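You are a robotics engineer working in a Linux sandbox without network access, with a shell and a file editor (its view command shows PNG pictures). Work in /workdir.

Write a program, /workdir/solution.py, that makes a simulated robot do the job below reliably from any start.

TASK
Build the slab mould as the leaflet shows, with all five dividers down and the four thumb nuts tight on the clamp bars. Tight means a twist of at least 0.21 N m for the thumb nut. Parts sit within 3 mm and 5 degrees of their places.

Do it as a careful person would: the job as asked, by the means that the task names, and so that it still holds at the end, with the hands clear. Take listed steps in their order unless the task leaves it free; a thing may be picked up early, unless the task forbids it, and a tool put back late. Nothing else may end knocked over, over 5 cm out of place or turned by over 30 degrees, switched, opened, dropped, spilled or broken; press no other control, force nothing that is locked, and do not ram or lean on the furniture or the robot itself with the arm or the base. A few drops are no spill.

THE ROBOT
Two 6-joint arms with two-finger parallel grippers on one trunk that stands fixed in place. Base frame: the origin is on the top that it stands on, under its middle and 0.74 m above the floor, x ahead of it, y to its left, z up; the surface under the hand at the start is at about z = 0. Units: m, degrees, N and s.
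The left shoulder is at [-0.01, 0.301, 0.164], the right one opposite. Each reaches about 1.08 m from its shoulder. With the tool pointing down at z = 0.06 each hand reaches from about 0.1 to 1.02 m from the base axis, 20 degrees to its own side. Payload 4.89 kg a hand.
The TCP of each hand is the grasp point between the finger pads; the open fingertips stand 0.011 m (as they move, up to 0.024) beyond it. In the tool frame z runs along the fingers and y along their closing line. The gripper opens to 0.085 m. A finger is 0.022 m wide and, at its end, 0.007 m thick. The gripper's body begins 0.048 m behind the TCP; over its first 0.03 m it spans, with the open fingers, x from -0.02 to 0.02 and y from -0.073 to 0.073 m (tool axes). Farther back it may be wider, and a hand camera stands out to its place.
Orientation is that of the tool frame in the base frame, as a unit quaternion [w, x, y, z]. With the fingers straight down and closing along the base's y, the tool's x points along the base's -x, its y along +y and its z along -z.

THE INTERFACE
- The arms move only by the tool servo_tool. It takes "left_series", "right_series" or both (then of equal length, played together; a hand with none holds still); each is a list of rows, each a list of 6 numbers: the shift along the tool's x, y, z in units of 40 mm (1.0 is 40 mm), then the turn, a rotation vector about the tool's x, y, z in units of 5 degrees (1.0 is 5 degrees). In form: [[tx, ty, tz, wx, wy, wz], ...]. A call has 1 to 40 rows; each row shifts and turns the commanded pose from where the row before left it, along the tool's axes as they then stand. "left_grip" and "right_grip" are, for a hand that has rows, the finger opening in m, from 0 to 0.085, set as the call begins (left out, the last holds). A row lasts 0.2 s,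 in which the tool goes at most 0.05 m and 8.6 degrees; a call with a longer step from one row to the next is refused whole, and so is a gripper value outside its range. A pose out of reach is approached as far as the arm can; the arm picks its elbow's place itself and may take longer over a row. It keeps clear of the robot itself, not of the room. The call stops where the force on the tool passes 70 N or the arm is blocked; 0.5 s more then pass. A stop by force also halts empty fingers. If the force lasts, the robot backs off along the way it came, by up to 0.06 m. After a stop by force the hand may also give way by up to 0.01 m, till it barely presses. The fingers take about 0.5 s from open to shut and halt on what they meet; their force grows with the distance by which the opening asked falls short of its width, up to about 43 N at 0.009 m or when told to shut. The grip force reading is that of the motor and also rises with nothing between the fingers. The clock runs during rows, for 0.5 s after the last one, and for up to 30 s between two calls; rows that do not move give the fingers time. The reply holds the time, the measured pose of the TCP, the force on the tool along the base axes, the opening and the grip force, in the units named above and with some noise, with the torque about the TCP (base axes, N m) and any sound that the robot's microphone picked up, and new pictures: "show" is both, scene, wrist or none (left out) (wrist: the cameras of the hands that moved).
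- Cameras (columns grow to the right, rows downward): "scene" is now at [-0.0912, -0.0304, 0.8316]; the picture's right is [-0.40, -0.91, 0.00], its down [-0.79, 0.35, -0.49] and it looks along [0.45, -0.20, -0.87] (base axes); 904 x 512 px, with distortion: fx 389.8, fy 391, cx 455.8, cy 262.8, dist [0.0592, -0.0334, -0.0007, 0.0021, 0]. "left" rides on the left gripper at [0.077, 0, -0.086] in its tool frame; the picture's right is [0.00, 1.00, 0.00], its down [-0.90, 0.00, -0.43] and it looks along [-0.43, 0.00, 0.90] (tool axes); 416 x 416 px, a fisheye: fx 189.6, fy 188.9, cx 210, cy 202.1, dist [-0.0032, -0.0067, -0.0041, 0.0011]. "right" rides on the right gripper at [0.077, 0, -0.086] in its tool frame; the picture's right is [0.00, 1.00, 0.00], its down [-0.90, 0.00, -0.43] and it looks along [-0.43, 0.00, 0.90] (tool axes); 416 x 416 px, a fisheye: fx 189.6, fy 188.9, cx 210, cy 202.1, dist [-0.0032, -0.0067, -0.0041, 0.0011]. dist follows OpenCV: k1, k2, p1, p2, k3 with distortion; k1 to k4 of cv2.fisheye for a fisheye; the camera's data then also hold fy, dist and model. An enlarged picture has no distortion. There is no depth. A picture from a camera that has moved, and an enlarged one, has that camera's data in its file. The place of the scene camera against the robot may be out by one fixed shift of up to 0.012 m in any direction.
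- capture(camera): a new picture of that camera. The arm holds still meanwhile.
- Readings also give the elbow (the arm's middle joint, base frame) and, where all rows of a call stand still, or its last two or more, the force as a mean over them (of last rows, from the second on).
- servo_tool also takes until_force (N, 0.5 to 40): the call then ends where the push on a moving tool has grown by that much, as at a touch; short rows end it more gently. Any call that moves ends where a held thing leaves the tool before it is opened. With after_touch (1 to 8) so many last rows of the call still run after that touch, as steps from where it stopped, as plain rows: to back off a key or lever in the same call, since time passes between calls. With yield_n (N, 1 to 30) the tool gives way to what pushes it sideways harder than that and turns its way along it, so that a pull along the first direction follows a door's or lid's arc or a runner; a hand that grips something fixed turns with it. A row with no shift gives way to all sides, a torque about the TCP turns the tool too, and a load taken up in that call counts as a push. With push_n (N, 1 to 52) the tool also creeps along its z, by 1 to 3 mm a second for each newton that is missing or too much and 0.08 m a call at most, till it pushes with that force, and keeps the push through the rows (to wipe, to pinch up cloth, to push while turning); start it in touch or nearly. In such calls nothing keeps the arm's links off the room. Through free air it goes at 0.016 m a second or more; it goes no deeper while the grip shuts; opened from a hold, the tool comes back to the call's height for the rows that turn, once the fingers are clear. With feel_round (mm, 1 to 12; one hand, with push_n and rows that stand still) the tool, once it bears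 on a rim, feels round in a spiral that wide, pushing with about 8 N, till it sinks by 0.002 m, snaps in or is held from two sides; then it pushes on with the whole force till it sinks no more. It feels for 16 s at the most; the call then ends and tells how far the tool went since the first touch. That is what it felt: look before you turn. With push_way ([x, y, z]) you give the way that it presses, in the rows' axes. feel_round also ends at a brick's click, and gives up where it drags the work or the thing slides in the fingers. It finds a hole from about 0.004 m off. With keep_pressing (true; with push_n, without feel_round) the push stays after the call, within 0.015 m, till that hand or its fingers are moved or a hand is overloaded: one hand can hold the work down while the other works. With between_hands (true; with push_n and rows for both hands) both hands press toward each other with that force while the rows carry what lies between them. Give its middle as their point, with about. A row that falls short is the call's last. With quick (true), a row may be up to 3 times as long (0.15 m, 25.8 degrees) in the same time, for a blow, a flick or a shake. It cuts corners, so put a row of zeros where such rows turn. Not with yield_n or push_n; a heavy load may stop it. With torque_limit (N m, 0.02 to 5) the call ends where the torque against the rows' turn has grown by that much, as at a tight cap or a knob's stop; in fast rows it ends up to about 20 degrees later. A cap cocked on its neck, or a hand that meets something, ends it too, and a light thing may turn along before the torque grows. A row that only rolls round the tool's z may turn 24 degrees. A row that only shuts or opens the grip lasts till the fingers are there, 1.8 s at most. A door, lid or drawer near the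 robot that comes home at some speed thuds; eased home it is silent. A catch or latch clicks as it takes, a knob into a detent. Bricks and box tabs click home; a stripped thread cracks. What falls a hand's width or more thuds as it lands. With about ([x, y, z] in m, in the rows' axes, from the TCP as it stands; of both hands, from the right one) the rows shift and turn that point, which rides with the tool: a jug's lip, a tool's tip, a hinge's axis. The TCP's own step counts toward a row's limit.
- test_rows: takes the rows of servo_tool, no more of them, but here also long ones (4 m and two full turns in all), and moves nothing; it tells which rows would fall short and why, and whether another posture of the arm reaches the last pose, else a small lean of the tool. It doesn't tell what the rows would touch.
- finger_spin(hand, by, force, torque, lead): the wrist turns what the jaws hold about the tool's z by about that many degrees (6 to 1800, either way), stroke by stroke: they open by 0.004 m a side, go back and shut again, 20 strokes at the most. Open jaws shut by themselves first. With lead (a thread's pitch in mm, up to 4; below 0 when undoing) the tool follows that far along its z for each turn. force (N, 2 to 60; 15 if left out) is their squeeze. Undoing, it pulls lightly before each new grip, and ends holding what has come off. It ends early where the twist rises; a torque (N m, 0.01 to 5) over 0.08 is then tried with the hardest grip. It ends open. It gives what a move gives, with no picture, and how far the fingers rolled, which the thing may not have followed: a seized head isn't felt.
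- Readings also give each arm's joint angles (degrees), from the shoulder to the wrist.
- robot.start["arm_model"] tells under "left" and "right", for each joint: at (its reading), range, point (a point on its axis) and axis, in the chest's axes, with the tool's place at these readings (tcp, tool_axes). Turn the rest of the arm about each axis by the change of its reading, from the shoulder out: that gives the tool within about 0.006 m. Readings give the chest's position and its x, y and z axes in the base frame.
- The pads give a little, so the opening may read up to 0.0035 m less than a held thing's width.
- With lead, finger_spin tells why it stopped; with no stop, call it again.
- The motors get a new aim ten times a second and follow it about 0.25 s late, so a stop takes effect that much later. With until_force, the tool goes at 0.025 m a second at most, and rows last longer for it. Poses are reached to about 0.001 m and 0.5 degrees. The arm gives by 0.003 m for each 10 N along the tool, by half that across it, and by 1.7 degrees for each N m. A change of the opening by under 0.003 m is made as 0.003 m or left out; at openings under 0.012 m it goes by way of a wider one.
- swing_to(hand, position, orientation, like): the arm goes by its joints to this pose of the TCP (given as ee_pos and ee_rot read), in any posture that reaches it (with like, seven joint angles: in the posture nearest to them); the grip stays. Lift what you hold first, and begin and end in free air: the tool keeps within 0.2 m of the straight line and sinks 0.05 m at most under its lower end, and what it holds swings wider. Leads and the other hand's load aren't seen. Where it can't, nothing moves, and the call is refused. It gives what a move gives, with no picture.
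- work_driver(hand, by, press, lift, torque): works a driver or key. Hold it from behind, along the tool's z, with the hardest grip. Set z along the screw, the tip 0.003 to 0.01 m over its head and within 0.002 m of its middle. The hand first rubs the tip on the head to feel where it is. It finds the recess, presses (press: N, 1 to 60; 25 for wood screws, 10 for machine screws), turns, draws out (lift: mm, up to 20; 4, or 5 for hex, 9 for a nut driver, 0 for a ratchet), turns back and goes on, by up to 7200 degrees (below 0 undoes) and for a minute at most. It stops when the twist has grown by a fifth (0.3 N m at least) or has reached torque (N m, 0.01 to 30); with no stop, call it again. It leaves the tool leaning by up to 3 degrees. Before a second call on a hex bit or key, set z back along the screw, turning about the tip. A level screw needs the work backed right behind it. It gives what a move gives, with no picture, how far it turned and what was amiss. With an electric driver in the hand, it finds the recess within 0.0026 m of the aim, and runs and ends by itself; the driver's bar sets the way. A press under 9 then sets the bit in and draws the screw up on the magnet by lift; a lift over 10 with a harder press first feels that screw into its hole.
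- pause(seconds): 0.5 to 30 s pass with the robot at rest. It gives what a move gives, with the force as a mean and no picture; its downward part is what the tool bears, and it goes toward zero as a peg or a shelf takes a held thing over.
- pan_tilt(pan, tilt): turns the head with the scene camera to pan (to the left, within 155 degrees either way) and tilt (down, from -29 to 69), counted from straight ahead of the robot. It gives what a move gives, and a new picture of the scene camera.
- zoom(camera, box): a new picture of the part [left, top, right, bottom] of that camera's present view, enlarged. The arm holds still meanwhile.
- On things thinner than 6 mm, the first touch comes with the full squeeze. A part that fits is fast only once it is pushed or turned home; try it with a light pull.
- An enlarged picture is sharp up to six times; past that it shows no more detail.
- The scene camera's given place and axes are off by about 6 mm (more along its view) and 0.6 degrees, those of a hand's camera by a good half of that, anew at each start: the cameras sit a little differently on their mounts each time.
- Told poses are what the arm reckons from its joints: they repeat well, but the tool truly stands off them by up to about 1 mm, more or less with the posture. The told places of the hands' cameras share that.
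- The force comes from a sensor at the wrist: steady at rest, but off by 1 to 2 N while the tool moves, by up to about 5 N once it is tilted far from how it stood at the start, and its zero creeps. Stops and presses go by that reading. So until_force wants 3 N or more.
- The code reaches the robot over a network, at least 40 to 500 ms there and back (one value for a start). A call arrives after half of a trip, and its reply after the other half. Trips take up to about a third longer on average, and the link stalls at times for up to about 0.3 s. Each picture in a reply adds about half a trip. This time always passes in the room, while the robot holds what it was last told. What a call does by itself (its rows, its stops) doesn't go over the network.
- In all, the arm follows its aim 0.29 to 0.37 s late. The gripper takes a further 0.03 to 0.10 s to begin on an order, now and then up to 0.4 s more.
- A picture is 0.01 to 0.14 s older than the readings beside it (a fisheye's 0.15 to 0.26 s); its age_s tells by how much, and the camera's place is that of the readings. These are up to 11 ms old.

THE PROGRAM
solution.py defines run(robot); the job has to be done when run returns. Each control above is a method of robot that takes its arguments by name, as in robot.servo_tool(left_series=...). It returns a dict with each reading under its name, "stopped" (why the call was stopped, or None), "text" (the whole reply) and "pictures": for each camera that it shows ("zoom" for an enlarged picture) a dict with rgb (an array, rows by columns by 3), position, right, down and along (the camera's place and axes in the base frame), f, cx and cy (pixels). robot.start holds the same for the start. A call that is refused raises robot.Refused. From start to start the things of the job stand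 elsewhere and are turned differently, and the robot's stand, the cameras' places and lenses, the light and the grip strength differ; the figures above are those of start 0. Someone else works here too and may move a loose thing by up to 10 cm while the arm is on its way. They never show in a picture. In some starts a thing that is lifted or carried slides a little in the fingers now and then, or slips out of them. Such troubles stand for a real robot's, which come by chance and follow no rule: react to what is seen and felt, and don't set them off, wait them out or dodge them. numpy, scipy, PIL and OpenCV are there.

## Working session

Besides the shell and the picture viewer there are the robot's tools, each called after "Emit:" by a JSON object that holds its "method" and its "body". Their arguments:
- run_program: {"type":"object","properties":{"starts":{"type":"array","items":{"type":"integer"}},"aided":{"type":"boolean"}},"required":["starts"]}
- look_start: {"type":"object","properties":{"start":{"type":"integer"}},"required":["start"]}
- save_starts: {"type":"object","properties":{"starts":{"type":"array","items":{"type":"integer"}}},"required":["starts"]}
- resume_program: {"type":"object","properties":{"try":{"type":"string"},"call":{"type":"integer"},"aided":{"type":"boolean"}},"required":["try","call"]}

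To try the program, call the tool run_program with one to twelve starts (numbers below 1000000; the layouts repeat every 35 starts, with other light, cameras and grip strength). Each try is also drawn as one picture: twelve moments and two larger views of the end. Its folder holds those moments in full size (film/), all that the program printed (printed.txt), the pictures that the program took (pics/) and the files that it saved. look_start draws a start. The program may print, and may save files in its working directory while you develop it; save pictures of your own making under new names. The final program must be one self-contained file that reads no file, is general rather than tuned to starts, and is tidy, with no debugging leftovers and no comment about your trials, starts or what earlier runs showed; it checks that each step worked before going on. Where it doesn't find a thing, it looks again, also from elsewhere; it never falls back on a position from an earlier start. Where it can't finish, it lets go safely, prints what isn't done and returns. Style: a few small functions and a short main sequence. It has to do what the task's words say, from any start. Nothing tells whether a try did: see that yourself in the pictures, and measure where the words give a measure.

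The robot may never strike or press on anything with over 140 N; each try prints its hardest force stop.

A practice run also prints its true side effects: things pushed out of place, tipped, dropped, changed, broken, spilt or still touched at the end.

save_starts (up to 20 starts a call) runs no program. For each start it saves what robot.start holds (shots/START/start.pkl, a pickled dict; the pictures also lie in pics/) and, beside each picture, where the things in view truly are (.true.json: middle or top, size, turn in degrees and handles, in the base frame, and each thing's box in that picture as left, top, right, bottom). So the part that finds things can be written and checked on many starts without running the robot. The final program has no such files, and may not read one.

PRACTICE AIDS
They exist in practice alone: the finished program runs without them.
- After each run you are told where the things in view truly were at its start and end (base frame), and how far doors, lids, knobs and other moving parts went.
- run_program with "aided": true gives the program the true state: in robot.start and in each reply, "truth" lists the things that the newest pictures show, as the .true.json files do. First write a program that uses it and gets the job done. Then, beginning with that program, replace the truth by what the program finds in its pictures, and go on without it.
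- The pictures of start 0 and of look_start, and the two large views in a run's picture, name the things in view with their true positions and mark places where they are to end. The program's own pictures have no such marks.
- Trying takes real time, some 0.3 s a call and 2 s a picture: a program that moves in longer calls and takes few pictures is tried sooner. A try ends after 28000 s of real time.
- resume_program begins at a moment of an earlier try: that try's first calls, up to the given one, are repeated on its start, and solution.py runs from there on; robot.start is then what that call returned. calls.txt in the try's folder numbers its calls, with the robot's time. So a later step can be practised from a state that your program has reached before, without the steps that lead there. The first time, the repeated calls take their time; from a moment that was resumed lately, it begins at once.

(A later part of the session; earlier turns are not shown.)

```bash
cd /workdir; cat src/25_find.py src/27_fallen.py src/30_arm.py
```

```text
# ---------------------------------------------------------------- finding things in a picture

CELL, CELLS = 2 * MM, 210


def slid(plan, x, y):
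    """The plan's values at an offset (m) from each cell."""
    return cv2.warpAffine(plan, np.float32([[1, 0, -x / CELL], [0, 1, -y / CELL]]), plan.shape[::-1])


def peaks(score, count, least, apart):
    score = score.copy()
    for _ in range(count):
        _, best, _, (column, row) = cv2.minMaxLoc(score)
        if best < least:
            return
        cv2.circle(score, (column, row), round(apart / CELL), 0, -1)
        yield best, pose((column - CELLS) * CELL, (row - CELLS) * CELL)


def match_outline(view, tint, centre, sides, yaws, least=.55):
    """Places (score, pose) near centre, best first, where a level outline has the tint inside and not outside. A side
    of the outline is (x, y, inward axis, inward sign, length, weight)."""
    plan, found = view.from_above(view.tints[tint], centre, CELL, CELLS), []
    for yaw in yaws:
        turned = cv2.warpAffine(plan, cv2.getRotationMatrix2D((CELLS, CELLS), float(yaw), 1), plan.shape,
                                borderValue=np.nan)
        steps = [np.clip(cv2.patchNaNs(np.roll(turned, -2, 1 - k) - np.roll(turned, 2, 1 - k), 0), -1, 1) for k in (0, 1)]
        lines = {(k, length): cv2.blur(steps[k], (1, round(length / CELL))[::1 - 2 * k])
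                 for k, length in {(side[2], side[4]) for side in sides}}
        score = sum(sign * weight * slid(lines[k, length], x, y) for x, y, k, sign, length, weight in sides)
        found += [(s, centre @ pose(yaw=yaw) @ T) for s, T in peaks(cv2.blur(score, (3, 3)), 4, least, .016)]
    kept = []
    for s, T in sorted(found, key=lambda f: -f[0]):
        if all((abs((inv(K) @ T)[:2, 3]) > [.06, .018]).any() for _, K in kept):
            kept.append((s, T))
    return kept


def match_discs(view, centre, count=8):
    """Places (score, pose) of dark discs as wide as a nut."""
    plan = view.from_above(view.tints["dark"], centre, CELL, CELLS)
    rim = [np.clip(np.nan_to_num(slid(plan, *way * .0095) - slid(plan, *way * .021)), -1, 1)
           for way in ring(0, 0, 0, 1000)[:, 2, :2]]
    score = np.sort(rim, 0)[:9].mean(0) * (plan > .8)
    return [(s, centre @ T) for s, T in peaks(cv2.blur(score, (3, 3)), count, .3, .025)]


def locate_nut(view, T, boxes):
    """A nut may be no darker than its shadow, so it is looked for from several places round T."""
    best = T, 0.
    for x, y in itertools.product((0, -.005, .005), repeat=2):
        if best[1] < .92:
            found = fit([view], NUT.edges, T @ pose(x, y), dict(x=.01, y=.01), boxes, dict(x=.002, y=.002))
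            best = max(best, found, key=lambda f: f[1])
    return best


def locate(view, kind, T, boxes=(), doubt=.008):
    """A standing part's pose near T, with its grooves on the side where they show, and how well it is borne out."""
    if kind is NUT:
        return locate_nut(view, T, boxes)
    turn = min(4., np.degrees(doubt / kind.length * 1.5))
    spread = dict(x=.01, y=.01, yaw=turn + .01)
    if kind is BASE:    # it has to be found before the cameras are calibrated
        spread["z"] = .008
    flips = (0, 180) if kind in (SIDE, END) else (0,)
    widths = (1.2, 1.7) if kind.foot else (1,)    # blur and a slight lean make a divider look thicker than it is
    fits = [fit([view], kind.edges * [1, width, 1], T @ pose(yaw=flip), spread, boxes, dict(x=doubt * 1.3, y=doubt, yaw=turn))
            for flip in flips for width in widths]
    return max(fits, key=lambda f: f[1])


def spot(view, kind, boxes=(), foot=None):
    """Standing parts of a kind that the picture shows, as (trust, pose)."""
    foot, eye = kind.foot if foot is None else foot, view.told[:3, 3]
    if kind is NUT:
        matches = match_discs(view, pose(.38, eye[1], foot + .6 * kind.height))
    else:
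        x, y = kind.length / 2, max(kind.width / 2, .004)
        sides = [side for s in (-1, 1) for side in ((0, -s * y, 1, s, kind.length, .35), (-s * x, 0, 0, s, kind.width, .15))]
        matches = match_outline(view, kind.tint, pose(.38, eye[1], foot + kind.height), sides, np.arange(-90, 90, 2.5))
    found = []
    for score, T in [m for m in matches if not hidden(eye, m[1][None, :3, 3], boxes)[0]][:6]:
        T, share = locate(view, kind, raised(T, foot - T[2, 3]), boxes)
        steepness = (eye[2] - foot) / norm(eye - T[:3, 3])
        found.append((score * share * steepness ** .5, raised(T, foot - T[2, 3])))
    return found


def sightings(views, kind, boxes=(), least=.45):
    """Poses at which the pictures show a part of the kind, the surest first. A second picture adds to the trust."""
    groups = []
    for trust, T in sorted((found for view in views for found in spot(view, kind, boxes)), key=lambda f: -f[0]):
        for first, trusts in groups:
            if gap(first, T)[0] < .015:
                trusts.append(trust)
                break
        else:
            groups.append((T, [trust]))
    return [T for T, trusts in sorted(groups, key=lambda g: -g[1][0] - .3 * sum(g[1][1:2])) if trusts[0] > least]


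def standing_boards(views, kind, room, boxes):
    """Sightings of boards, bars or dividers on whose outline and height all pictures agree."""
    def borne_out(T):
        S, share = fit(views, kind.edges, T, dict(x=.005, y=.005, z=.02, yaw=2), boxes)
        return share > {SIDE: .85, END: .85, CROSS: .65}.get(kind, .75) and abs(S - T)[2, 3] < .01
    return filter(borne_out, sightings(views, kind, room, .38))


def roundness(view, points):
    """How clearly the picture shows, at each point, a dark lump of a nut's size with a sharp rim."""
    samples = points[:, None, None] + np.arange(.007, .02, .003)[:, None, None] * ring(0, 0, 0, 1000, 24)[:, 2]
    dark = view.sample(view.tints["dark"], samples.reshape(-1, 3)).reshape(samples.shape[:3])
    outward, sideways = dark[:, :-2] - dark[:, 2:], abs(np.roll(dark, 1, 2) - np.roll(dark, -1, 2))[:, 1:-1]
    steps = np.nan_to_num(np.clip((outward - sideways) / (abs(outward) + .15), 0, 1) * (dark[:, :-2] > .8)).max(1)
    return np.sort(steps)[:, :18].mean(1)


def standing_nuts(views, boxes):
    """Sightings of nuts that stand free and that two pictures bear out as round, as shadows and dark gaps are not."""
    def borne_out(T):
        points = apply(T, list(itertools.product((0, -.002, .002), (0, -.002, .002), [KNOB])))
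        scores = sorted(roundness(view, points).max() for view in views if view.sees(points[:1], boxes)[0])
        return sum(scores[-2:]) > .82 and box_overlap(carried([T], part_balls(NUT, .003)), boxes)[0] < 0
    return filter(borne_out, sightings(views, NUT, boxes, .65))


def pale_edges(views, x, y, sides, yaws, *tests):
    """For each test of a place, the pose that passes it at which most pictures show a pale outline on the table."""
    found = [match for view in views for match in match_outline(view, "pale", pose(x, view.told[1, 3] + y), sides, yaws, .7)]
    for likely in tests:
        kept = [(score, T) for score, T in found if likely(T)]
        votes = [own + sum(score for score, S in kept if abs(S - T)[sides[0][2], 3] < .01) for own, T in kept]
        yield from [kept[np.argmax(votes)][1]] if kept else []


def right_wall(views, guess):
    """The box of the wall on the right. If it does not show, it is taken to be at the guessed y."""
    y = next(pale_edges(views, .35, -.3, [(0, 0, 1, -1, .5, 1)], [0], lambda T: -.15 < T[1, 3] - guess < .05), pose(y=guess))[1, 3]
    return pose(0, y - .5), np.array([2, .495, 2])


def find_room(views, base):
    """Boxes for the leaflets that stand like tents at the back, the far wall with its window sill and, last, the
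    right wall. A wall that does not show is taken to be close by."""
    front = [(0, 0, 0, 1, .42, .6), (.016, -.2125, 1, 1, .03, .2), (.016, .2125, 1, -1, .03, .2)]
    leaflets = [*pale_edges(views, .5, 0, front, np.arange(-12, 13), lambda T: .1 < (T - base)[0, 3] and gap(T, base)[0] < .36,
                            lambda T: .1 < (T - base)[0, 3] < .33 and (T - base)[1, 3] > .8)]
    far = ([*pale_edges(views, .6, 0, [(0, 0, 0, 1, .25, 1)], [0], lambda T: .62 < T[0, 3] < .9)]
           or [T @ pose(.21) for T in leaflets[:1]])
    leaves = [(pose(.075, 0, .13, pitch=30), .15), (pose(.17, 0, .13, pitch=-8.7), .132)]
    return ([(T @ leaf, np.array([.004, .218, half])) for T in leaflets for leaf, half in leaves]
            + [(pose(T[0, 3] + .5), np.array([.53, 2, 2])) for T in far]
            + [(pose(T[0, 3], base[1, 3] + 1.2, .178), np.array([.055, 1, .025])) for T in far]
            + [right_wall(views, base[1, 3] - .5)])


# ---------------------------------------------------------------- finding a part that lies anyhow

ANY_WAY = dict(x=.004, y=.004, z=.004, yaw=3, pitch=3, roll=8)


class Sketch:
    """The straight edges in a picture, as a camera at its place that looks straight down would show them."""
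    FOCAL, HALF, TURNS = 220, 340, 18

    def __init__(self, view, tint):
        self.eye = view.camera[:3, 3]
        plan, tinted = (view.from_above(image, pose(*self.eye[:2]), self.eye[2] / self.FOCAL, self.HALF)
                        for image in (view.image, view.tints[tint]))
        unseen, tinted = (cv2.dilate(np.uint8(mask), np.ones((7, 7))) > 0 for mask in (np.isnan(tinted), tinted > .6))
        detector = cv2.createLineSegmentDetector(quant=1.)
        found = [detector.detect(np.uint8(np.nan_to_num(plan[..., k]).clip(0, 255)))[0] for k in (0, 2)]
        blank, self.lines = np.ones((self.TURNS, *unseen.shape), np.uint8), []
        for a, b in (line.reshape(2, 2) for lines in found if lines is not None for line in lines):
            u, v = np.linspace(a, b, 9).astype(int).clip(0, 2 * self.HALF).T
            for k in (-1, 0, 1):
                cv2.line(blank[(self.turn(b - a) + k) % self.TURNS], np.int32(a * 8), np.int32(b * 8), 0, shift=3)
            if norm(b - a) > 25 and (tinted & ~unseen)[v, u].mean() > .6:
                self.lines.append(np.c_[(np.array([a, b]) - self.HALF) / self.FOCAL, [-1, -1]])
        self.nearness = np.array([np.exp(-(cv2.distanceTransform(b, cv2.DIST_L2, 3).clip(0, 9) / 1.8) ** 2) for b in blank])
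        self.nearness[:, np.pad(unseen[1:-1, 1:-1], 1, constant_values=True)] = .4

    def turn(self, way):
        return np.round(np.arctan2(way[..., 1], way[..., 0]) / np.pi * self.TURNS).astype(int) % self.TURNS

    def support(self, starts, ends, count=8):
        """How well lines in space lie on edges of the picture."""
        a, b = ((p - self.eye)[..., :2] / (self.eye - p)[..., 2:] * self.FOCAL + self.HALF + .5 for p in (starts, ends))
        turn = self.turn(b - a)
        points = ((a + (b - a) * (i + .5) / count).astype(int).clip(0, 2 * self.HALF) for i in range(count))
        return sum(self.nearness[turn, p[..., 1], p[..., 0]] for p in points) / count


def rods(sketches):
    """Straight edges in space that all pictures bear out, as (start, end), the best first."""
    found = []
    for sketch in sketches:
        for rays in sketch.lines:
            heights = np.mgrid[0:.11:.003, 0:.11:.003].reshape(2, -1)
            a, b = sketch.eye + rays[:, None] * (sketch.eye[2] - heights)[..., None]
            length = norm(b - a, axis=1)
            score = np.mean([other.support(a, b) for other in sketches], 0) - .4 * abs(b - a)[:, 2] / length
            for _ in range(2):
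                i = score.argmax()
                found.append((score[i] + length[i], a[i], b[i]))
                score[abs((a + b)[:, 2] - (a + b)[i, 2]) < .024] = 0
    return [rod for _, *rod in sorted(found, key=lambda f: -f[0])]


def box_edges(kind):
    """The twelve edges of a part's box: their ends, and the outward normals of the two faces that meet there."""
    axes = [np.roll(np.eye(3), -k, 0) * [[1], [a], [b]] for k in range(3) for a in (-1, 1) for b in (-1, 1)]
    along, one, other = np.swapaxes(axes, 0, 1)
    return np.stack([(one + other + s * along + [0, 0, 1]) * kind.size / 2 for s in (-1, 1)], 1), np.stack([one, other], 1)


def outline_support(sketches, kind, poses):
    """For each pose, how well the edges of the part's box that face the cameras lie on edges of the pictures."""
    ends, normals = box_edges(kind)
    a, b = (ends[:, k] @ np.swapaxes(poses[:, :3, :3], 1, 2) + poses[:, None, :3, 3] for k in (0, 1))
    total = weights = 0
    for sketch in sketches:
        eye = (sketch.eye - poses[:, None, :3, 3]) @ poses[:, :3, :3] - ends[:, 0]
        weight = ((eye[:, :, None] * normals).sum(-1).max(-1) > 0) * np.minimum(np.repeat(kind.size, 4), .05)
        total, weights = total + (weight * sketch.support(a, b)).sum(1), weights + weight.sum(1)
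    return total / weights


def along_rod(sketches, kind, a, b):
    """The best pose of a part that has one of its long edges on a rod."""
    (x, y, z), spare = b - a, max(kind.length - norm(b - a), 0) / 2 + .006
    rod = pose(*(a + b) / 2, np.degrees(np.arctan2(y, x)), -np.degrees(np.arctan2(z, np.hypot(x, y))))
    rolls = np.array([rod @ pose(roll=roll) @ pose(y=s * kind.width / 2) for roll in range(0, 360, 9) for s in (-1, 1)])
    rolls = rolls[[apply(T, box_edges(kind)[0][:4].mean(1))[:, 2].min() > -.008 for T in rolls]]
    poses = (rolls[:, None] @ np.array([pose(x) for x in np.arange(-spare, spare, .004)])).reshape(-1, 4, 4)
    score = outline_support(sketches, kind, poses)
    return score.max(), poses[score.argmax()]


def right_way_up(views, kind, T):
    """Of a box's two poses, the one with a divider's slots where the pictures show them, else with its top up."""
    def merit(S):
        slots = apply(S, np.reshape(SLOTS.get(kind, ()), (-1, 1, 3)) + np.outer([-1, 0, 1], [.006, 0, 0]))
        marks = [norm(np.diff(cv2.remap(view.image, np.float32([view.project(slot)]), None, cv2.INTER_LINEAR)[0], axis=0), axis=1).min()
                 for view in views for slot in slots if view.sees(slot).all()]
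        return np.minimum(marks, 40).sum() / (len(marks) + 1) + 3 * S[2, 2]
    return max(T, T @ pose(z=kind.height, pitch=180), key=merit)


def sunk(points, boxes):
    """The share of the points that lie well inside the boxes or under the table."""
    cores = [(T, np.maximum(half - .004, .004)) for T, half in boxes]
    return np.mean((box_overlap(np.c_[points, np.zeros(len(points))][:, None], cores) > 0) | (points[:, 2] < -.004))


def distinct(items, points, apart, count):
    """The first few items whose points do not all lie near those of an earlier one."""
    kept = []
    for item in items:
        own = points(item)
        if len(kept) < count and all(norm(own[:, None] - other, axis=2).min(1).max() > apart for other in kept):
            kept.append(own)
            yield item


def find_lying(views, kind, boxes):
    """Poses, as (trust, pose), of a board, bar or divider that may lie in any way and is none of the boxes."""
    name, ends, inside = "white" if kind is LONG else kind.tint, box_edges(kind)[0], part_balls(kind)[:, :3]
    sketches = [Sketch(view, name) for view in views]
    known = [(T, half + .002) for T, half in boxes if half[1] < .1]
    new = [rod for rod in distinct(rods(sketches), np.array, .006, 300)
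           if box_overlap(np.c_[rod, [0, 0]][:, None], known).min() < 0]
    guesses = sorted((along_rod(sketches, kind, *rod) for rod in new[:90]), key=lambda guess: -guess[0])
    guesses = [T for _, T in guesses if sunk(apply(T, inside), boxes) < .2]
    edges = np.concatenate([strokes(pair / MM, closed=False) for pair in ends])
    for T in distinct(guesses, lambda T: apply(T, ends[:4].reshape(-1, 3)), .004, 24):
        for reaches in ((5, 3, 2), (3, 2, 2)):
            T, share = fit(views, edges, T, ANY_WAY, boxes + [kind.box(T)], reaches=reaches)
        tint = np.concatenate([view.sample(view.tints[name], apply(T, inside)) for view in views])
        if sunk(apply(T, inside), boxes) < .1:
            tinted = sum(tint > .4) / (sum(np.isfinite(tint)) + 1)
            yield share * (outline_support(sketches, kind, T[None])[0] * tinted) ** .5, right_way_up(views, kind, T)


def dark_lumps(views, boxes):
    """Places in space, as (trust, pose), at which all pictures show something like a nut."""
    for first in views:
        eye = first.camera[:3, 3]
        for _, T in match_discs(first, pose(*eye[:2], .02), 20):
            near = T[:3, 3] + np.array(list(itertools.product((0, -.003, .003), (0, -.003, .003), (0,))))
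            points = (eye + np.multiply.outer(eye[2] - np.arange(.009, .105, .004), near - eye) / (eye[2] - .02)).reshape(-1, 3)
            seen = [np.repeat(view.sees(points[::9], boxes), 9) for view in views]
            trust = sum(shown * roundness(view, points) for view, shown in zip(views, seen)) / (sum(seen) + 1)
            yield trust.max(), pose(*points[trust.argmax()])


def nut_poses(views, zooms, point, boxes):
    """Poses, as (trust, pose), of a nut near a point that may lie in any way."""
    edges = np.concatenate([ring(0, 0, z, r, round(2 * r)) for z, r in ((16.8, 14.5), (5.2, 14.6), (0, 7.7), (0, 4.5), (17, 4.5))])

    def solid(T):
        return [(T @ pose(z=z, yaw=yaw), np.array([r, .27 * r, half]))
                for yaw in range(0, 180, 30) for z, r, half in ((KNOB, .014, .006), (.003, .0076, .003))]
    for yaw, pitch in [(0, 0), (0, 180)] + [(yaw, 90) for yaw in range(0, 360, 30)]:
        T = pose(*point, yaw, pitch) @ pose(z=-.01)
        turns = dict(pitch=1, roll=10 if pitch == 90 else 1)
        for pictures, reaches in ((views, (5, 3, 2)), (zooms, (10, 6, 4)), (zooms, (4, 3, 3))):
            T, share = fit(pictures, edges, T, dict(x=.004, y=.004, z=.004, **turns), boxes + solid(T), reaches=reaches)
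        yield share * (1.1 if pitch == 180 else 1), T    # a nut on its head also shows the edges of an upright one


def resting(kind, T):
    """The kind and the pose by which a part that lies anyhow is best described."""
    if kind is NUT:
        yaw, tilt = np.degrees(np.arctan2(T[1, 2], T[0, 2])), tilt_of(T)
        T = pose(*T[:3, 3], yaw, tilt)
        for fallen in [NUT_ON_SIDE, NUT_ON_HEAD][:round(tilt / 90)]:
            kind, T = fallen, T @ inv(fallen.step)
    elif T[2, 2] < abs(T[2, 1]):
        kind, T = LYING[kind], T @ pose(yaw=180 * (T[2, 1] > 0)) @ inv(LYING[kind].step)
    return kind, T


# ---------------------------------------------------------------- driving an arm

TOOL = np.diag([-1., 1., -1., 1.])


class Trouble(Exception):
    """A step did not go as it should."""


class NoWay(Trouble):
    """An arm cannot get where it is needed."""


def between(A, B, step=.048, turn=8.3):
    """Poses along the straight way from A to B, B included."""
    spin = Rotation.from_matrix(A[:3, :3].T @ B[:3, :3]).as_rotvec()
    count = int(max(1, np.ceil(gap(A, B)[0] / step), np.ceil(np.degrees(norm(spin)) / turn)))
    return [frame(A[:3, :3] @ Rotation.from_rotvec(spin * s).as_matrix(), A[:3, 3] + (B - A)[:3, 3] * s)
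            for s in np.arange(1, count + 1) / count]


class Arm:
    """One arm with its gripper and camera. aim is the commanded pose of the hand, pose the measured one."""

    def __init__(self, robot, side, readings):
        self.robot, self.side, self.readings, self.other = robot, side, readings, None
        self.linkage = Linkage(np.add(readings["arm_model"][side]["point"][0], readings["chest position"]))
        self.aim = self.pose
        self.bracket = inv(self.pose) @ camera_pose(readings["pictures"][side])
        self.mount = np.eye(4)    # where the camera truly is, from where it is told to be
        self.calibrated = False
        self.held, self.hold = None, None    # the part in the fingers and its pose in the hand's frame
        self.errand = None    # what is to be done with that part

    def reading(self, name):
        return np.array(self.readings[f"{self.side}_{name}"], float)

    @property
    def pose(self):
        w, x, y, z = self.reading("ee_rot")
        return frame(Rotation.from_quat([x, y, z, w]).as_matrix(), self.reading("ee_pos")) @ TOOL

    @property
    def opening(self):
        return float(np.clip(self.reading("gripper_width"), 0, .085))

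    @property
    def load(self):
        return carried(self.hold, part_balls(self.held.kind, .003)) if self.held else NO_LOAD

    def feels(self, kind):
        """Whether the fingers stand as far apart as such a part is wide."""
        return max(kind.width - .004, .0012) < self.opening < kind.width + .004

    def body(self):
        return np.r_[self.linkage.balls([self.pose], self.opening)[0][0], self.linkage.column]

    def rows(self, poses):
        steps = [TOOL @ inv(A) @ B @ TOOL for A, B in zip([self.aim, *poses], poses)]
        return [[*map(float, S[:3, 3] / .04), *map(float, Rotation.from_matrix(S[:3, :3]).as_rotvec(degrees=True) / 5)]
                for S in steps]

    def follow(self, poses, grip=None, **options):
        """Send the hand through the poses. Returns why it stopped early, or None."""
        if grip is not None:
            options[f"{self.side}_grip"] = float(min(grip, .085))
        for i in range(0, len(poses), 40):
            start, end = self.aim, poses[i:i + 40][-1]
            reply = self.robot.servo_tool(**{f"{self.side}_series": self.rows(poses[i:i + 40])}, **options)
            self.readings.update(reply)
            stop = reply["stopped"] or ("out of reach" if "out of reach" in reply["text"] else None)
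            if stop and "row's line" in stop:
                way = (end - start)[:3, 3]
                self.aim = pose(*way * (way @ (self.pose - end)[:3, 3]) / (way @ way + 1e-12)) @ end
            else:
                self.aim = self.pose if stop or "push_n" in options else end
            if stop:
                return stop
        return None

    def move(self, *goals, rest=0, **options):
        poses = [T for A, B in zip([self.aim, *goals], goals) for T in between(A, B)]
        return self.follow(poses + poses[-1:] * rest, **options)

    def grip(self, opening):
        self.follow([self.aim], grip=opening)

    def look(self):
        """A picture taken with the hand at rest."""
        self.follow([self.aim], show="wrist")
        view = View(self.readings["pictures"][self.side], self)
        shift, turn = gap(view.hand, self.aim)
        if shift > 1.5 * MM or turn > .6:
            self.aim = view.hand
        return view

    def zoom(self, view, point, half=35):
        u, v = np.clip(view.project(point), half, np.array(view.rgb.shape[1::-1]) - half).astype(int).tolist()
        reply = self.robot.zoom(camera=self.side, box=[u - half, v - half, u + half, v + half])
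        return View(reply["pictures"]["zoom"], self)
```

```bash
cd /workdir; cat src/35_bench.py src/40_plan.py
```

```text
# ---------------------------------------------------------------- what is known of the table

VOXEL, GRID_CORNER, GRID_SHAPE = .01, np.array([-.1, -1.1, .005]), (90, 200, 30)


def clutter_distance(views, boxes):
    """For each voxel over the table, how far it is from coloured things other than the boxes."""
    index = np.indices(GRID_SHAPE[:2] + (14,)).reshape(3, -1).T
    for view in views:
        index = index[view.sample(view.tints["coloured"], GRID_CORNER + index * VOXEL) != 0]
    points, votes = GRID_CORNER + index * VOXEL, 0
    for view in views:
        eye = view.camera[:3, 3]
        known = hidden(eye, 2 * points - eye, [(T, half + .012) for T, half in boxes])
        votes = votes + (view.sample(view.tints["coloured"], points) == 1) * ~known
    free = np.ones(GRID_SHAPE, bool)
    free[tuple(index[votes >= 3].T)] = free[-1, -1, 0] = False
    return distance_transform_edt(free) * VOXEL


class Bench:
    """The arms, the base, the parts, the walls and whatever else is in the way."""

    def __init__(self, robot):
        self.readings = dict(robot.start)
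        left, right = self.arms = [Arm(robot, side, self.readings) for side in ("left", "right")]
        left.other, right.other = right, left
        self.base, self.parts, self.room, self.clutter = None, [], [], np.ones(GRID_SHAPE)
        self.lost = []       # parts that have fallen, at their last known poses
        self.found = None    # the one of them that has just been seen, while room is made round it
        self.rack = {}       # for each divider, the piece of the rack that it stood in
        self.bumps = []      # boxes for unseen things that a hand has met
        self.mistakes = []   # places where a closer look showed no part
        self.tries = defaultdict(list)    # for each kind and slot, the poses from which a hand has tried to fill it
        self.setbacks = 0    # how many steps in a row have gone wrong
        self.rounds, self.ready = itertools.count(), False

    def loose(self, kind=None):
        return [part for part in self.parts if part.seat is None and kind in (None, part.kind)]

    def built(self, kind=None):
        return [part for part in self.parts if part.seat is not None and kind in (None, part.kind)]

    def open_slots(self, kind):
        return [slot for slot in range(kind.count) if slot not in [part.slot for part in self.built(kind)]]

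    def move_base(self, T):
        self.base.pose = T
        for part in self.built():
            part.pose = T @ part.seat

    def put(self, part, T):
        part.pose = T
        if part.kind.foot and T[2, 3] > .003:
            self.rack[part] = T @ pose(z=.012 - part.kind.foot), np.array([.05, .0165, .012])

    def lose(self, part):
        """Note that it is no longer known how a part lies."""
        part.slot = part.seat = None
        if part in self.parts:
            self.parts.remove(part)
            self.lost.append(part)

    def surroundings(self, *but):
        """Boxes of everything but the mould, held parts and the parts named."""
        but = [*but, *(arm.held for arm in self.arms)]
        return [part.box for part in self.loose() + [self.found] if part and part not in but] + self.room + [*self.rack.values()]

    def boxes(self, *but):
        if not self.base:
            return []
        studs = [(self.base.pose @ pose(x, y, STUD_TOP / 2), np.array([.004, .004, STUD_TOP / 2])) for x, y, _ in STUDS]
        return self.surroundings(*but) + studs + [part.box for part in [self.base] + self.built() if part not in but]

    def from_clutter(self, points):
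        index = np.clip(np.round((points - GRID_CORNER) / VOXEL).astype(int), 0, np.array(GRID_SHAPE) - 1)
        return self.clutter[tuple(np.moveaxis(index, -1, 0))]

    def overlap(self, balls, boxes):
        """How deep balls cut into the boxes or into the clutter, for each pose."""
        clutter = balls[..., 3] + VOXEL - self.from_clutter(balls[..., :3])
        return np.maximum(box_overlap(balls, boxes + self.bumps) + MM, clutter.max(-1))

    def vacant(self, kind, T, *but):
        """Whether a part could stand there, with all else where it is."""
        return box_overlap(carried([T], part_balls(kind) * [1, 1, 1, 0]), [
            (S, half + .004) for S, half in self.room + [p.box for p in [self.base] + self.parts if p not in but]])[0] < 0

    def enter(self, kind, found):
        """Add the missing parts of a kind from its sightings, those last that have proved wrong before."""
        found = [(sum(gap(T, wrong)[0] < .02 for wrong in self.mistakes), T) for T in found]
        for mistakes, T in sorted(found, key=lambda f: f[0]):
            if mistakes < 2 and sum(part.kind is kind for part in self.parts) < kind.count and self.vacant(kind, T):
                self.parts.append(Part(kind, T))
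                self.put(self.parts[-1], T)

    def take_stock(self, views):
        """Find all loose parts anew."""
        self.parts = self.built() + [arm.held for arm in self.arms if arm.held]
        self.bumps, self.rack = [], {part: box for part, box in self.rack.items() if part in self.parts}
        for kind in ORDER:
            if sum(part.kind is kind for part in self.parts) < kind.count:
                self.enter(kind, standing_nuts(views, self.boxes()) if kind is NUT
                           else standing_boards(views, kind, self.room, self.boxes()))
        clutter = clutter_distance(views, self.boxes())
        self.clutter = np.maximum(clutter, self.clutter) if self.ready else clutter    # what has fallen since is no clutter

    def confirm(self, view, part, doubt=.006, least=.77):
        """Measure a loose part where it is thought to be. Returns whether it is there."""
        T, share = locate(view, part.kind, part.pose, self.boxes(part), doubt)
        if share > .77:
            self.put(part, T)
        return share > least

    def track(self, view, part):
        """Find a loose part that may have been moved. Returns whether it was found."""
        found = [T for trust, T in spot(view, part.kind, self.room, part.pose[2, 3])
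                 if trust > .6 and gap(T, part.pose)[0] < .16
                 and all(gap(T, other.pose)[0] > .012 for other in self.parts if other is not part)
                 and self.vacant(part.kind, T, *self.loose())]
        if found:
            T = min(found, key=lambda T: gap(T, part.pose)[0])
            turned = part.kind not in (SIDE, END) and gap(T, part.pose)[1] > 90
            self.put(part, T @ pose(yaw=180 * turned))
        return bool(found) and self.confirm(view, part, .002)

    def review(self, view, but=None):
        """Bring the loose parts that a close picture shows well up to date."""
        for part in self.loose():
            points = apply(part.pose, part.kind.edges[:, 2])
            if part is not but and norm((part.pose - view.told)[:2, 3]) < .18 and view.sees(points, self.boxes(part)).mean() > .7:
                self.confirm(view, part) or self.track(view, part)

    def refresh(self, view, target):
        """Bring a part and its neighbours up to date. Returns whether the part is there."""
        self.review(view, target)
        return self.track(view, target) or target.kind is NUT and self.confirm(view, target)

    def measure_mould(self, view, doubt=0.):
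        """Measure where the mould stands, then each board on it. Returns the share of its edges that is borne out."""
        held = [arm.held.kind.box(arm.pose @ arm.hold) for arm in self.arms if arm.held]
        edges = np.concatenate([BASE.edges, STUD_TIPS] + [apply(part.seat, part.marks(view)) for part in self.built()])
        T, share = fit([view], edges, self.base.pose, dict(x=.005, y=.005, z=.0005, yaw=2), self.boxes() + held,
                       dict(x=doubt, y=doubt, yaw=300 * doubt) if doubt else None)
        if share > .7:
            self.move_base(T)
            for part in self.built(SIDE) + self.built(END) + self.built(LONG):
                S, good = fit([view], part.marks(view), part.pose, dict(x=.001, y=.001, yaw=.25),
                              self.boxes() + held, dict(x=.004, y=.0015))
                if good > .7:
                    part.seat = inv(T) @ S
            self.move_base(raised(T, -T[2, 3]))
        return share

    def track_mould(self, view):
        """Find the mould, which may have been moved. Returns whether it was found."""
        before = self.base.pose
        if self.measure_mould(view) > .8 or self.measure_mould(view, .012) > .75:
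            return True
        guesses = [T for _, T in spot(view, BASE)] + [
            T @ inv(part.seat) for part in self.built(SIDE) for _, T in spot(view, SIDE, foot=BASE.height)]
        for T in guesses:
            self.move_base(T @ pose(yaw=180 * (gap(T, before)[1] > 90)))
            if gap(T, before)[0] < .2 and self.measure_mould(view, .004) > .8:
                return True
        self.move_base(before)
        return False


# ---------------------------------------------------------------- ways through the air

TOO_RISKY = 3.    # a cost of 1 stands for touching, and each further 1 for a millimetre of overlap
CRUISE = .125     # the height at which a hand or its load passes over the things on the table
HIGH = .38        # the height of a hand that looks over the table or waits


def price(depth, margin):
    return np.clip(1 + depth / margin, 0, 1) + np.maximum(depth, 0) / MM


def risk(bench, arm, hands, opening, load=NO_LOAD, part=None, margin=.005, others=None):
    """The cost of each pose of a hand. With a part named, that part and the load may touch things."""
    balls, own = arm.linkage.balls(hands, opening, load)
    others = arm.other.linkage.column if others is None else others
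    things = bench.overlap(balls[:, len(load) if part else 0:], bench.boxes(part))
    return np.maximum(price(things, margin), price(3 * np.maximum(own, ball_overlap(balls, others) + .008), .075))


def around(arm, radius, bearing, z, yaw, pitch=0., roll=0.):
    """A hand's pose, given from the arm's column."""
    x, y, _ = arm.linkage.shoulder
    return pose(x + radius * np.cos(np.radians(bearing)), y + radius * np.sin(np.radians(bearing)), z, yaw, pitch, roll)


def polar(arm, T):
    """The arguments of around for a pose, with the yaw unwound as the wrist has it."""
    x, y, _ = T[:3, 3] - arm.linkage.shoulder
    _, pitch, roll = Rotation.from_matrix(T[:3, :3]).as_euler("ZYX", degrees=True)
    yaw = arm.linkage.heading(T) + arm.linkage.twist(T)
    return np.array([np.hypot(x, y), np.degrees(np.arctan2(y, x)), T[2, 3], yaw, pitch, roll])


def ways(arm, start, goal, height):
    """Ways from start to goal, the plainest first: up, round the arm's column, down."""
    a, b = polar(arm, start), polar(arm, goal)
    for extra, radius, early in itertools.product((0, .08, .2, .35), (None, .36, .43, .5, .28), (None, 1, 0)):
        stops = np.array([a, a, a, a, b, b, b, b])
        stops[1:7, 2] = np.maximum(stops[1:7, 2], height + extra)
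        if radius:
            stops[2:6, 0] = radius
        if early is not None:
            stops[3:5, 3:] = (b if early else a)[3:]
        way = []
        for p, q in zip(stops, stops[1:]):
            out, turn, up = (q - p)[:3]
            count = int(np.ceil(max(norm([out, np.radians(turn) * max(p[0], q[0]), up]) / .047, norm((q - p)[3:]) / 8)))
            way += [around(arm, *p + (q - p) * (i + 1) / count) for i in range(count)]
        yield way or [goal]


def route(bench, arm, start, goal, opening, load=NO_LOAD, others=None):
    """The safest way from start to goal, as (cost, poses)."""
    hang = max([TIP] + [T[2, 3] - z + r - .005 for T in (start, goal) for *_, z, r in carried(T, load)])
    first, last = risk(bench, arm, [start, goal], opening, load, margin=.025, others=others)
    best = np.inf, np.inf, None
    for way in ways(arm, start, goal, CRUISE + hang):
        dense = [T for A, B in zip([start, *way], way) for T in between(A, B, .025, 9)]
        costs = risk(bench, arm, dense, opening, load, margin=.025, others=others)
        score = costs.max() + .3 * costs.mean() + .004 * len(way)
        if score < best[0]:
            best = score, costs.max(), way
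        if costs.max() < max(first, last, .2) + .1:
            break
    return max(last, best[1] - max(0, first - 1)), best[2]


def stand_aside(bench, arm, swept):
    """Move the idle arm out of the space (balls) that the other one needs."""
    swept = swept[np.unique(np.round(swept / .02), axis=0, return_index=True)[1]]
    spots = np.array([arm.aim] + [around(arm, radius, bearing, z, bearing - 20 * arm.linkage.sign)
                                  for radius in (.3, .42) for bearing in range(-100, 101, 10) for z in (HIGH, .62)])
    crowding = price(ball_overlap(arm.linkage.balls(spots, arm.opening, arm.load)[0], swept) + .008, .04)
    costs = crowding + risk(bench, arm, spots, arm.opening, arm.load, margin=.03) + norm(
        spots[:, :3, 3] - arm.aim[:3, 3], axis=1) / 2
    if crowding[0] < .2:
        return
    for i in np.argsort(costs)[:30]:
        if i == 0:
            break
        cost, way = route(bench, arm, arm.aim, spots[i], arm.opening, arm.load, arm.other.body())
        if cost < TOO_RISKY:
            travel(arm, way)
            break


def travel(arm, way, **options):
    stop = arm.move(*way, **options)
    if stop:
        raise Trouble(f"the {arm.side} arm was stopped on its way ({stop})")


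def go(bench, arm, goal, then=(), grip=None, alone=True, load=NO_LOAD):
    """Take a hand to a pose in free air; if alone, with the other arm clear of that, of the poses that follow and
    of a load that is to be taken up there."""
    opening, limit = max(arm.opening, grip or 0), TOO_RISKY + max(0, bench.setbacks - 2)
    cost, way = route(bench, arm, arm.aim, goal, opening, arm.load)
    if cost < limit:
        if alone:
            legs = (way, opening, arm.load), ([goal, *then], opening, np.r_[arm.load, load])
            stand_aside(bench, arm.other, np.concatenate([arm.linkage.balls(*leg)[0].reshape(-1, 4) for leg in legs]))
        cost, way = route(bench, arm, arm.aim, goal, opening, arm.load, arm.other.body())
    if cost >= limit:
        raise NoWay(f"the {arm.side} arm has no free way")
    stop = arm.move(*way, grip=grip)
    if stop and "left the tool" not in stop:
        bench.bumps.append((arm.pose @ pose(z=.12), np.array([.01, .01, .12])))
    if stop:
        raise Trouble(f"the {arm.side} arm was stopped on its way ({stop})")


# ---------------------------------------------------------------- choosing grips

LOOK, LOOK_OPENING = .085, .06    # how far back from its grip a hand looks at a part, and how wide open
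THIN = .005    # parts lower than this are gripped with the fingertips resting on what they lie on
TIPPING = {NUT_ON_SIDE: (45, 0, .006), NUT_ON_HEAD: (36, .0045, .003)}    # the hand's lean; the knob's place on the pads
Grip = namedtuple("Grip", "cost arm part hand opening hold")    # hand: its pose in the part's frame; hold: the reverse
Plan = namedtuple("Plan", "cost grip slot turn opening")


def holds(kind, leaning=False, makeshift=False):
    """Ways to hold a part, as (cost, pose of the hand in the part's frame). Makeshift ones serve only to take it
    out of a tight spot."""
    if kind in TIPPING:
        full, aside, depth = TIPPING[kind]
        return [(2.5 * (lean < full), pose(z=kind.step[2, 3], pitch=lean) @ pose(-aside * np.sign(lean), 0, TIP - depth, flip))
                for lean in (full, 0, 18, -18, -36) for flip in (0, 180)]
    offsets = [x for x in (0, .029, -.029, .056, -.056, .075, -.075) if abs(x) < (.3 + .05 * leaning) * kind.length]
    pitches = (0, 12, -12, 24, -24, 36, -36) if makeshift or leaning and kind is not NUT else (0,)
    rolls = (0, 6, -6, 12, -12) if makeshift and kind in (BAR, NUT) else (0,)
    flips, z = ((0,), .012) if kind is NUT else ((0, 180), max(kind.height - .014, .0105))
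    if kind in LYING.values():
        z, pitches = (z - .004, pitches) if kind.height > THIN else (.0065, (0,))
    found = []
    for x, flip, pitch, roll in itertools.product(offsets, flips, pitches, rolls):
        hand = pose(x, 0, z + (.15 * abs(pitch) + .25 * abs(roll)) * MM, flip, pitch, roll) @ pose(z=TIP - .008)
        end = apply(inv(hand), (kind.length / 2 * (1 if flip else -1), 0, kind.height)) - EYE
        blind = kind.foot > 0 and end[0] < .6 * end[2]    # the divider's end would be out of the camera's sight
        lopsided = kind.standing is SIDE and abs(x) > .04    # its weight may turn it in the fingers
        found.append((abs(x) / .05 + abs(pitch - 3) / 25 + abs(roll) / 8 + 1.5 * (blind or lopsided), hand))
    return found


def site_costs(bench, arm, part, hands):
    """Cost and finger opening for each pose of a hand that takes or leaves a part."""
    hands, width = np.array(hands), part.kind.width
    openings = width + np.array([.014, .007] if width > .01 else [.014])
    low = np.array([risk(bench, arm, hands, opening, part=part) + .4 * i for i, opening in enumerate(openings)])
    back = [risk(bench, arm, hands @ pose(z=z), opening, part=part)
            for z, opening in ((.025, openings[-1]), (LOOK, LOOK_OPENING))]
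    return np.max([low.min(0), *back], 0) + abs(arm.linkage.twist(hands)) / 400, openings[low.argmin(0)]


def grips(bench, arm, part, options):
    """The best grip on a part for each way to hold it."""
    spins = [pose(yaw=yaw) for yaw in (range(0, 360, 15) if part.kind in (NUT, NUT_ON_HEAD) else (0,))]
    hands = np.array([[spin @ G for spin in spins] for _, G in options])
    costs, openings = [a.reshape(hands.shape[:2]) for a in site_costs(bench, arm, part, part.pose @ hands.reshape(-1, 4, 4))]
    return [Grip(cost + costs[i, j], arm, part, hands[i, j], openings[i, j], inv(G))
            for i, (j, (cost, G)) in enumerate(zip(costs.argmin(1), options))]


def easy_grips(bench, part, arms):
    """The grips by which a part can be got hold of at all, the best first."""
    found = [grip for arm in arms for grip in grips(bench, arm, part, holds(part.kind, True, True))]
    return sorted((grip for grip in found if grip.cost < 2 * TOO_RISKY), key=lambda grip: grip.cost)


def plans(bench, arm, parts, slots, leaning):
    """For each part and slot, the ways in which an arm can take the one to the other."""
    kind = parts[0].kind
    options = holds(kind, leaning)
    turns = {SIDE: (0,), END: (0,), NUT: range(0, 360, 20)}.get(kind, (0, 180))
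    takes = {part: grips(bench, arm, part, options) for part in parts}
    for slot in slots:
        ends = [(i, turn) for i in range(len(options)) for turn in turns]
        seat = bench.base.pose @ SEATS[kind][slot]
        hands = np.array([seat @ pose(yaw=turn) @ options[i][1] for i, turn in ends])
        costs, openings = site_costs(bench, arm, Part(kind, seat), hands)
        if kind is NUT:    # the hand needs room to turn on clockwise
            costs += np.mean([np.minimum(np.roll(costs, step), 3) for step in range(1, 9)], 0)
        for tried in bench.tries[kind, slot][1:]:    # what has gone wrong twice is rather done from another side
            costs += .4 * (hands[:, :3, 0] @ tried[:3, 0] > .8)
        for part, ((i, turn), cost, opening) in itertools.product(parts, zip(ends, costs, openings)):
            distance = gap(arm.aim, part.pose)[0] + gap(part.pose, seat)[0]
            yield Plan(takes[part][i].cost + cost + distance / 3, takes[part][i], slot, turn, opening)


def over(T):
    return raised(T, CRUISE - T[2, 3])


def carrying_cost(bench, grip, T):
    """What it costs, beyond the grips, to carry a part to a pose."""
    arm, part = grip.arm, grip.part
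    load = carried(grip.hold, part_balls(part.kind))
    start, goal = part.pose @ grip.hand @ pose(z=LOOK), over(T) @ inv(grip.hold)
    ends = risk(bench, arm, [goal, T @ inv(grip.hold)] + [start] * (not arm.held), part.kind.width, load, part).max()
    return max(0, (ends if ends > TOO_RISKY else max(ends, route(bench, arm, start, goal, part.kind.width, load)[0])) - .8)


def best_plan(bench, parts, slots, arms, upright=False):
    """The next part to build in, chosen so that the other parts of its kind can follow."""
    best = {}
    for leaning in (False, True):
        found = sorted((plan for arm in arms for plan in plans(bench, arm, parts, slots, leaning)), key=lambda p: p.cost)
        for pair in itertools.product(parts, slots):
            for plan in [plan for plan in found if (plan.grip.part, plan.slot) == pair][:12]:
                if pair in best and plan.cost > best[pair].cost - .2:
                    break
                if plan.cost < 2 * TOO_RISKY:
                    seat = bench.base.pose @ SEATS[parts[0].kind][plan.slot] @ pose(yaw=plan.turn)
                    plan = plan._replace(cost=plan.cost + carrying_cost(bench, plan.grip, seat))
                best[pair] = min(best.get(pair, plan), plan, key=lambda p: p.cost)
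        table = [[min(best[part, slot].cost, 8 + best[part, slot].cost / 1e3) for slot in slots] for part in parts]
        chosen = [best[parts[i], slots[j]] for i, j in zip(*linear_sum_assignment(table))]
        if max(plan.cost for plan in chosen) < 2 or upright or parts[0].kind is NUT:
            break
    return min(chosen, key=lambda plan: plan.cost)
```

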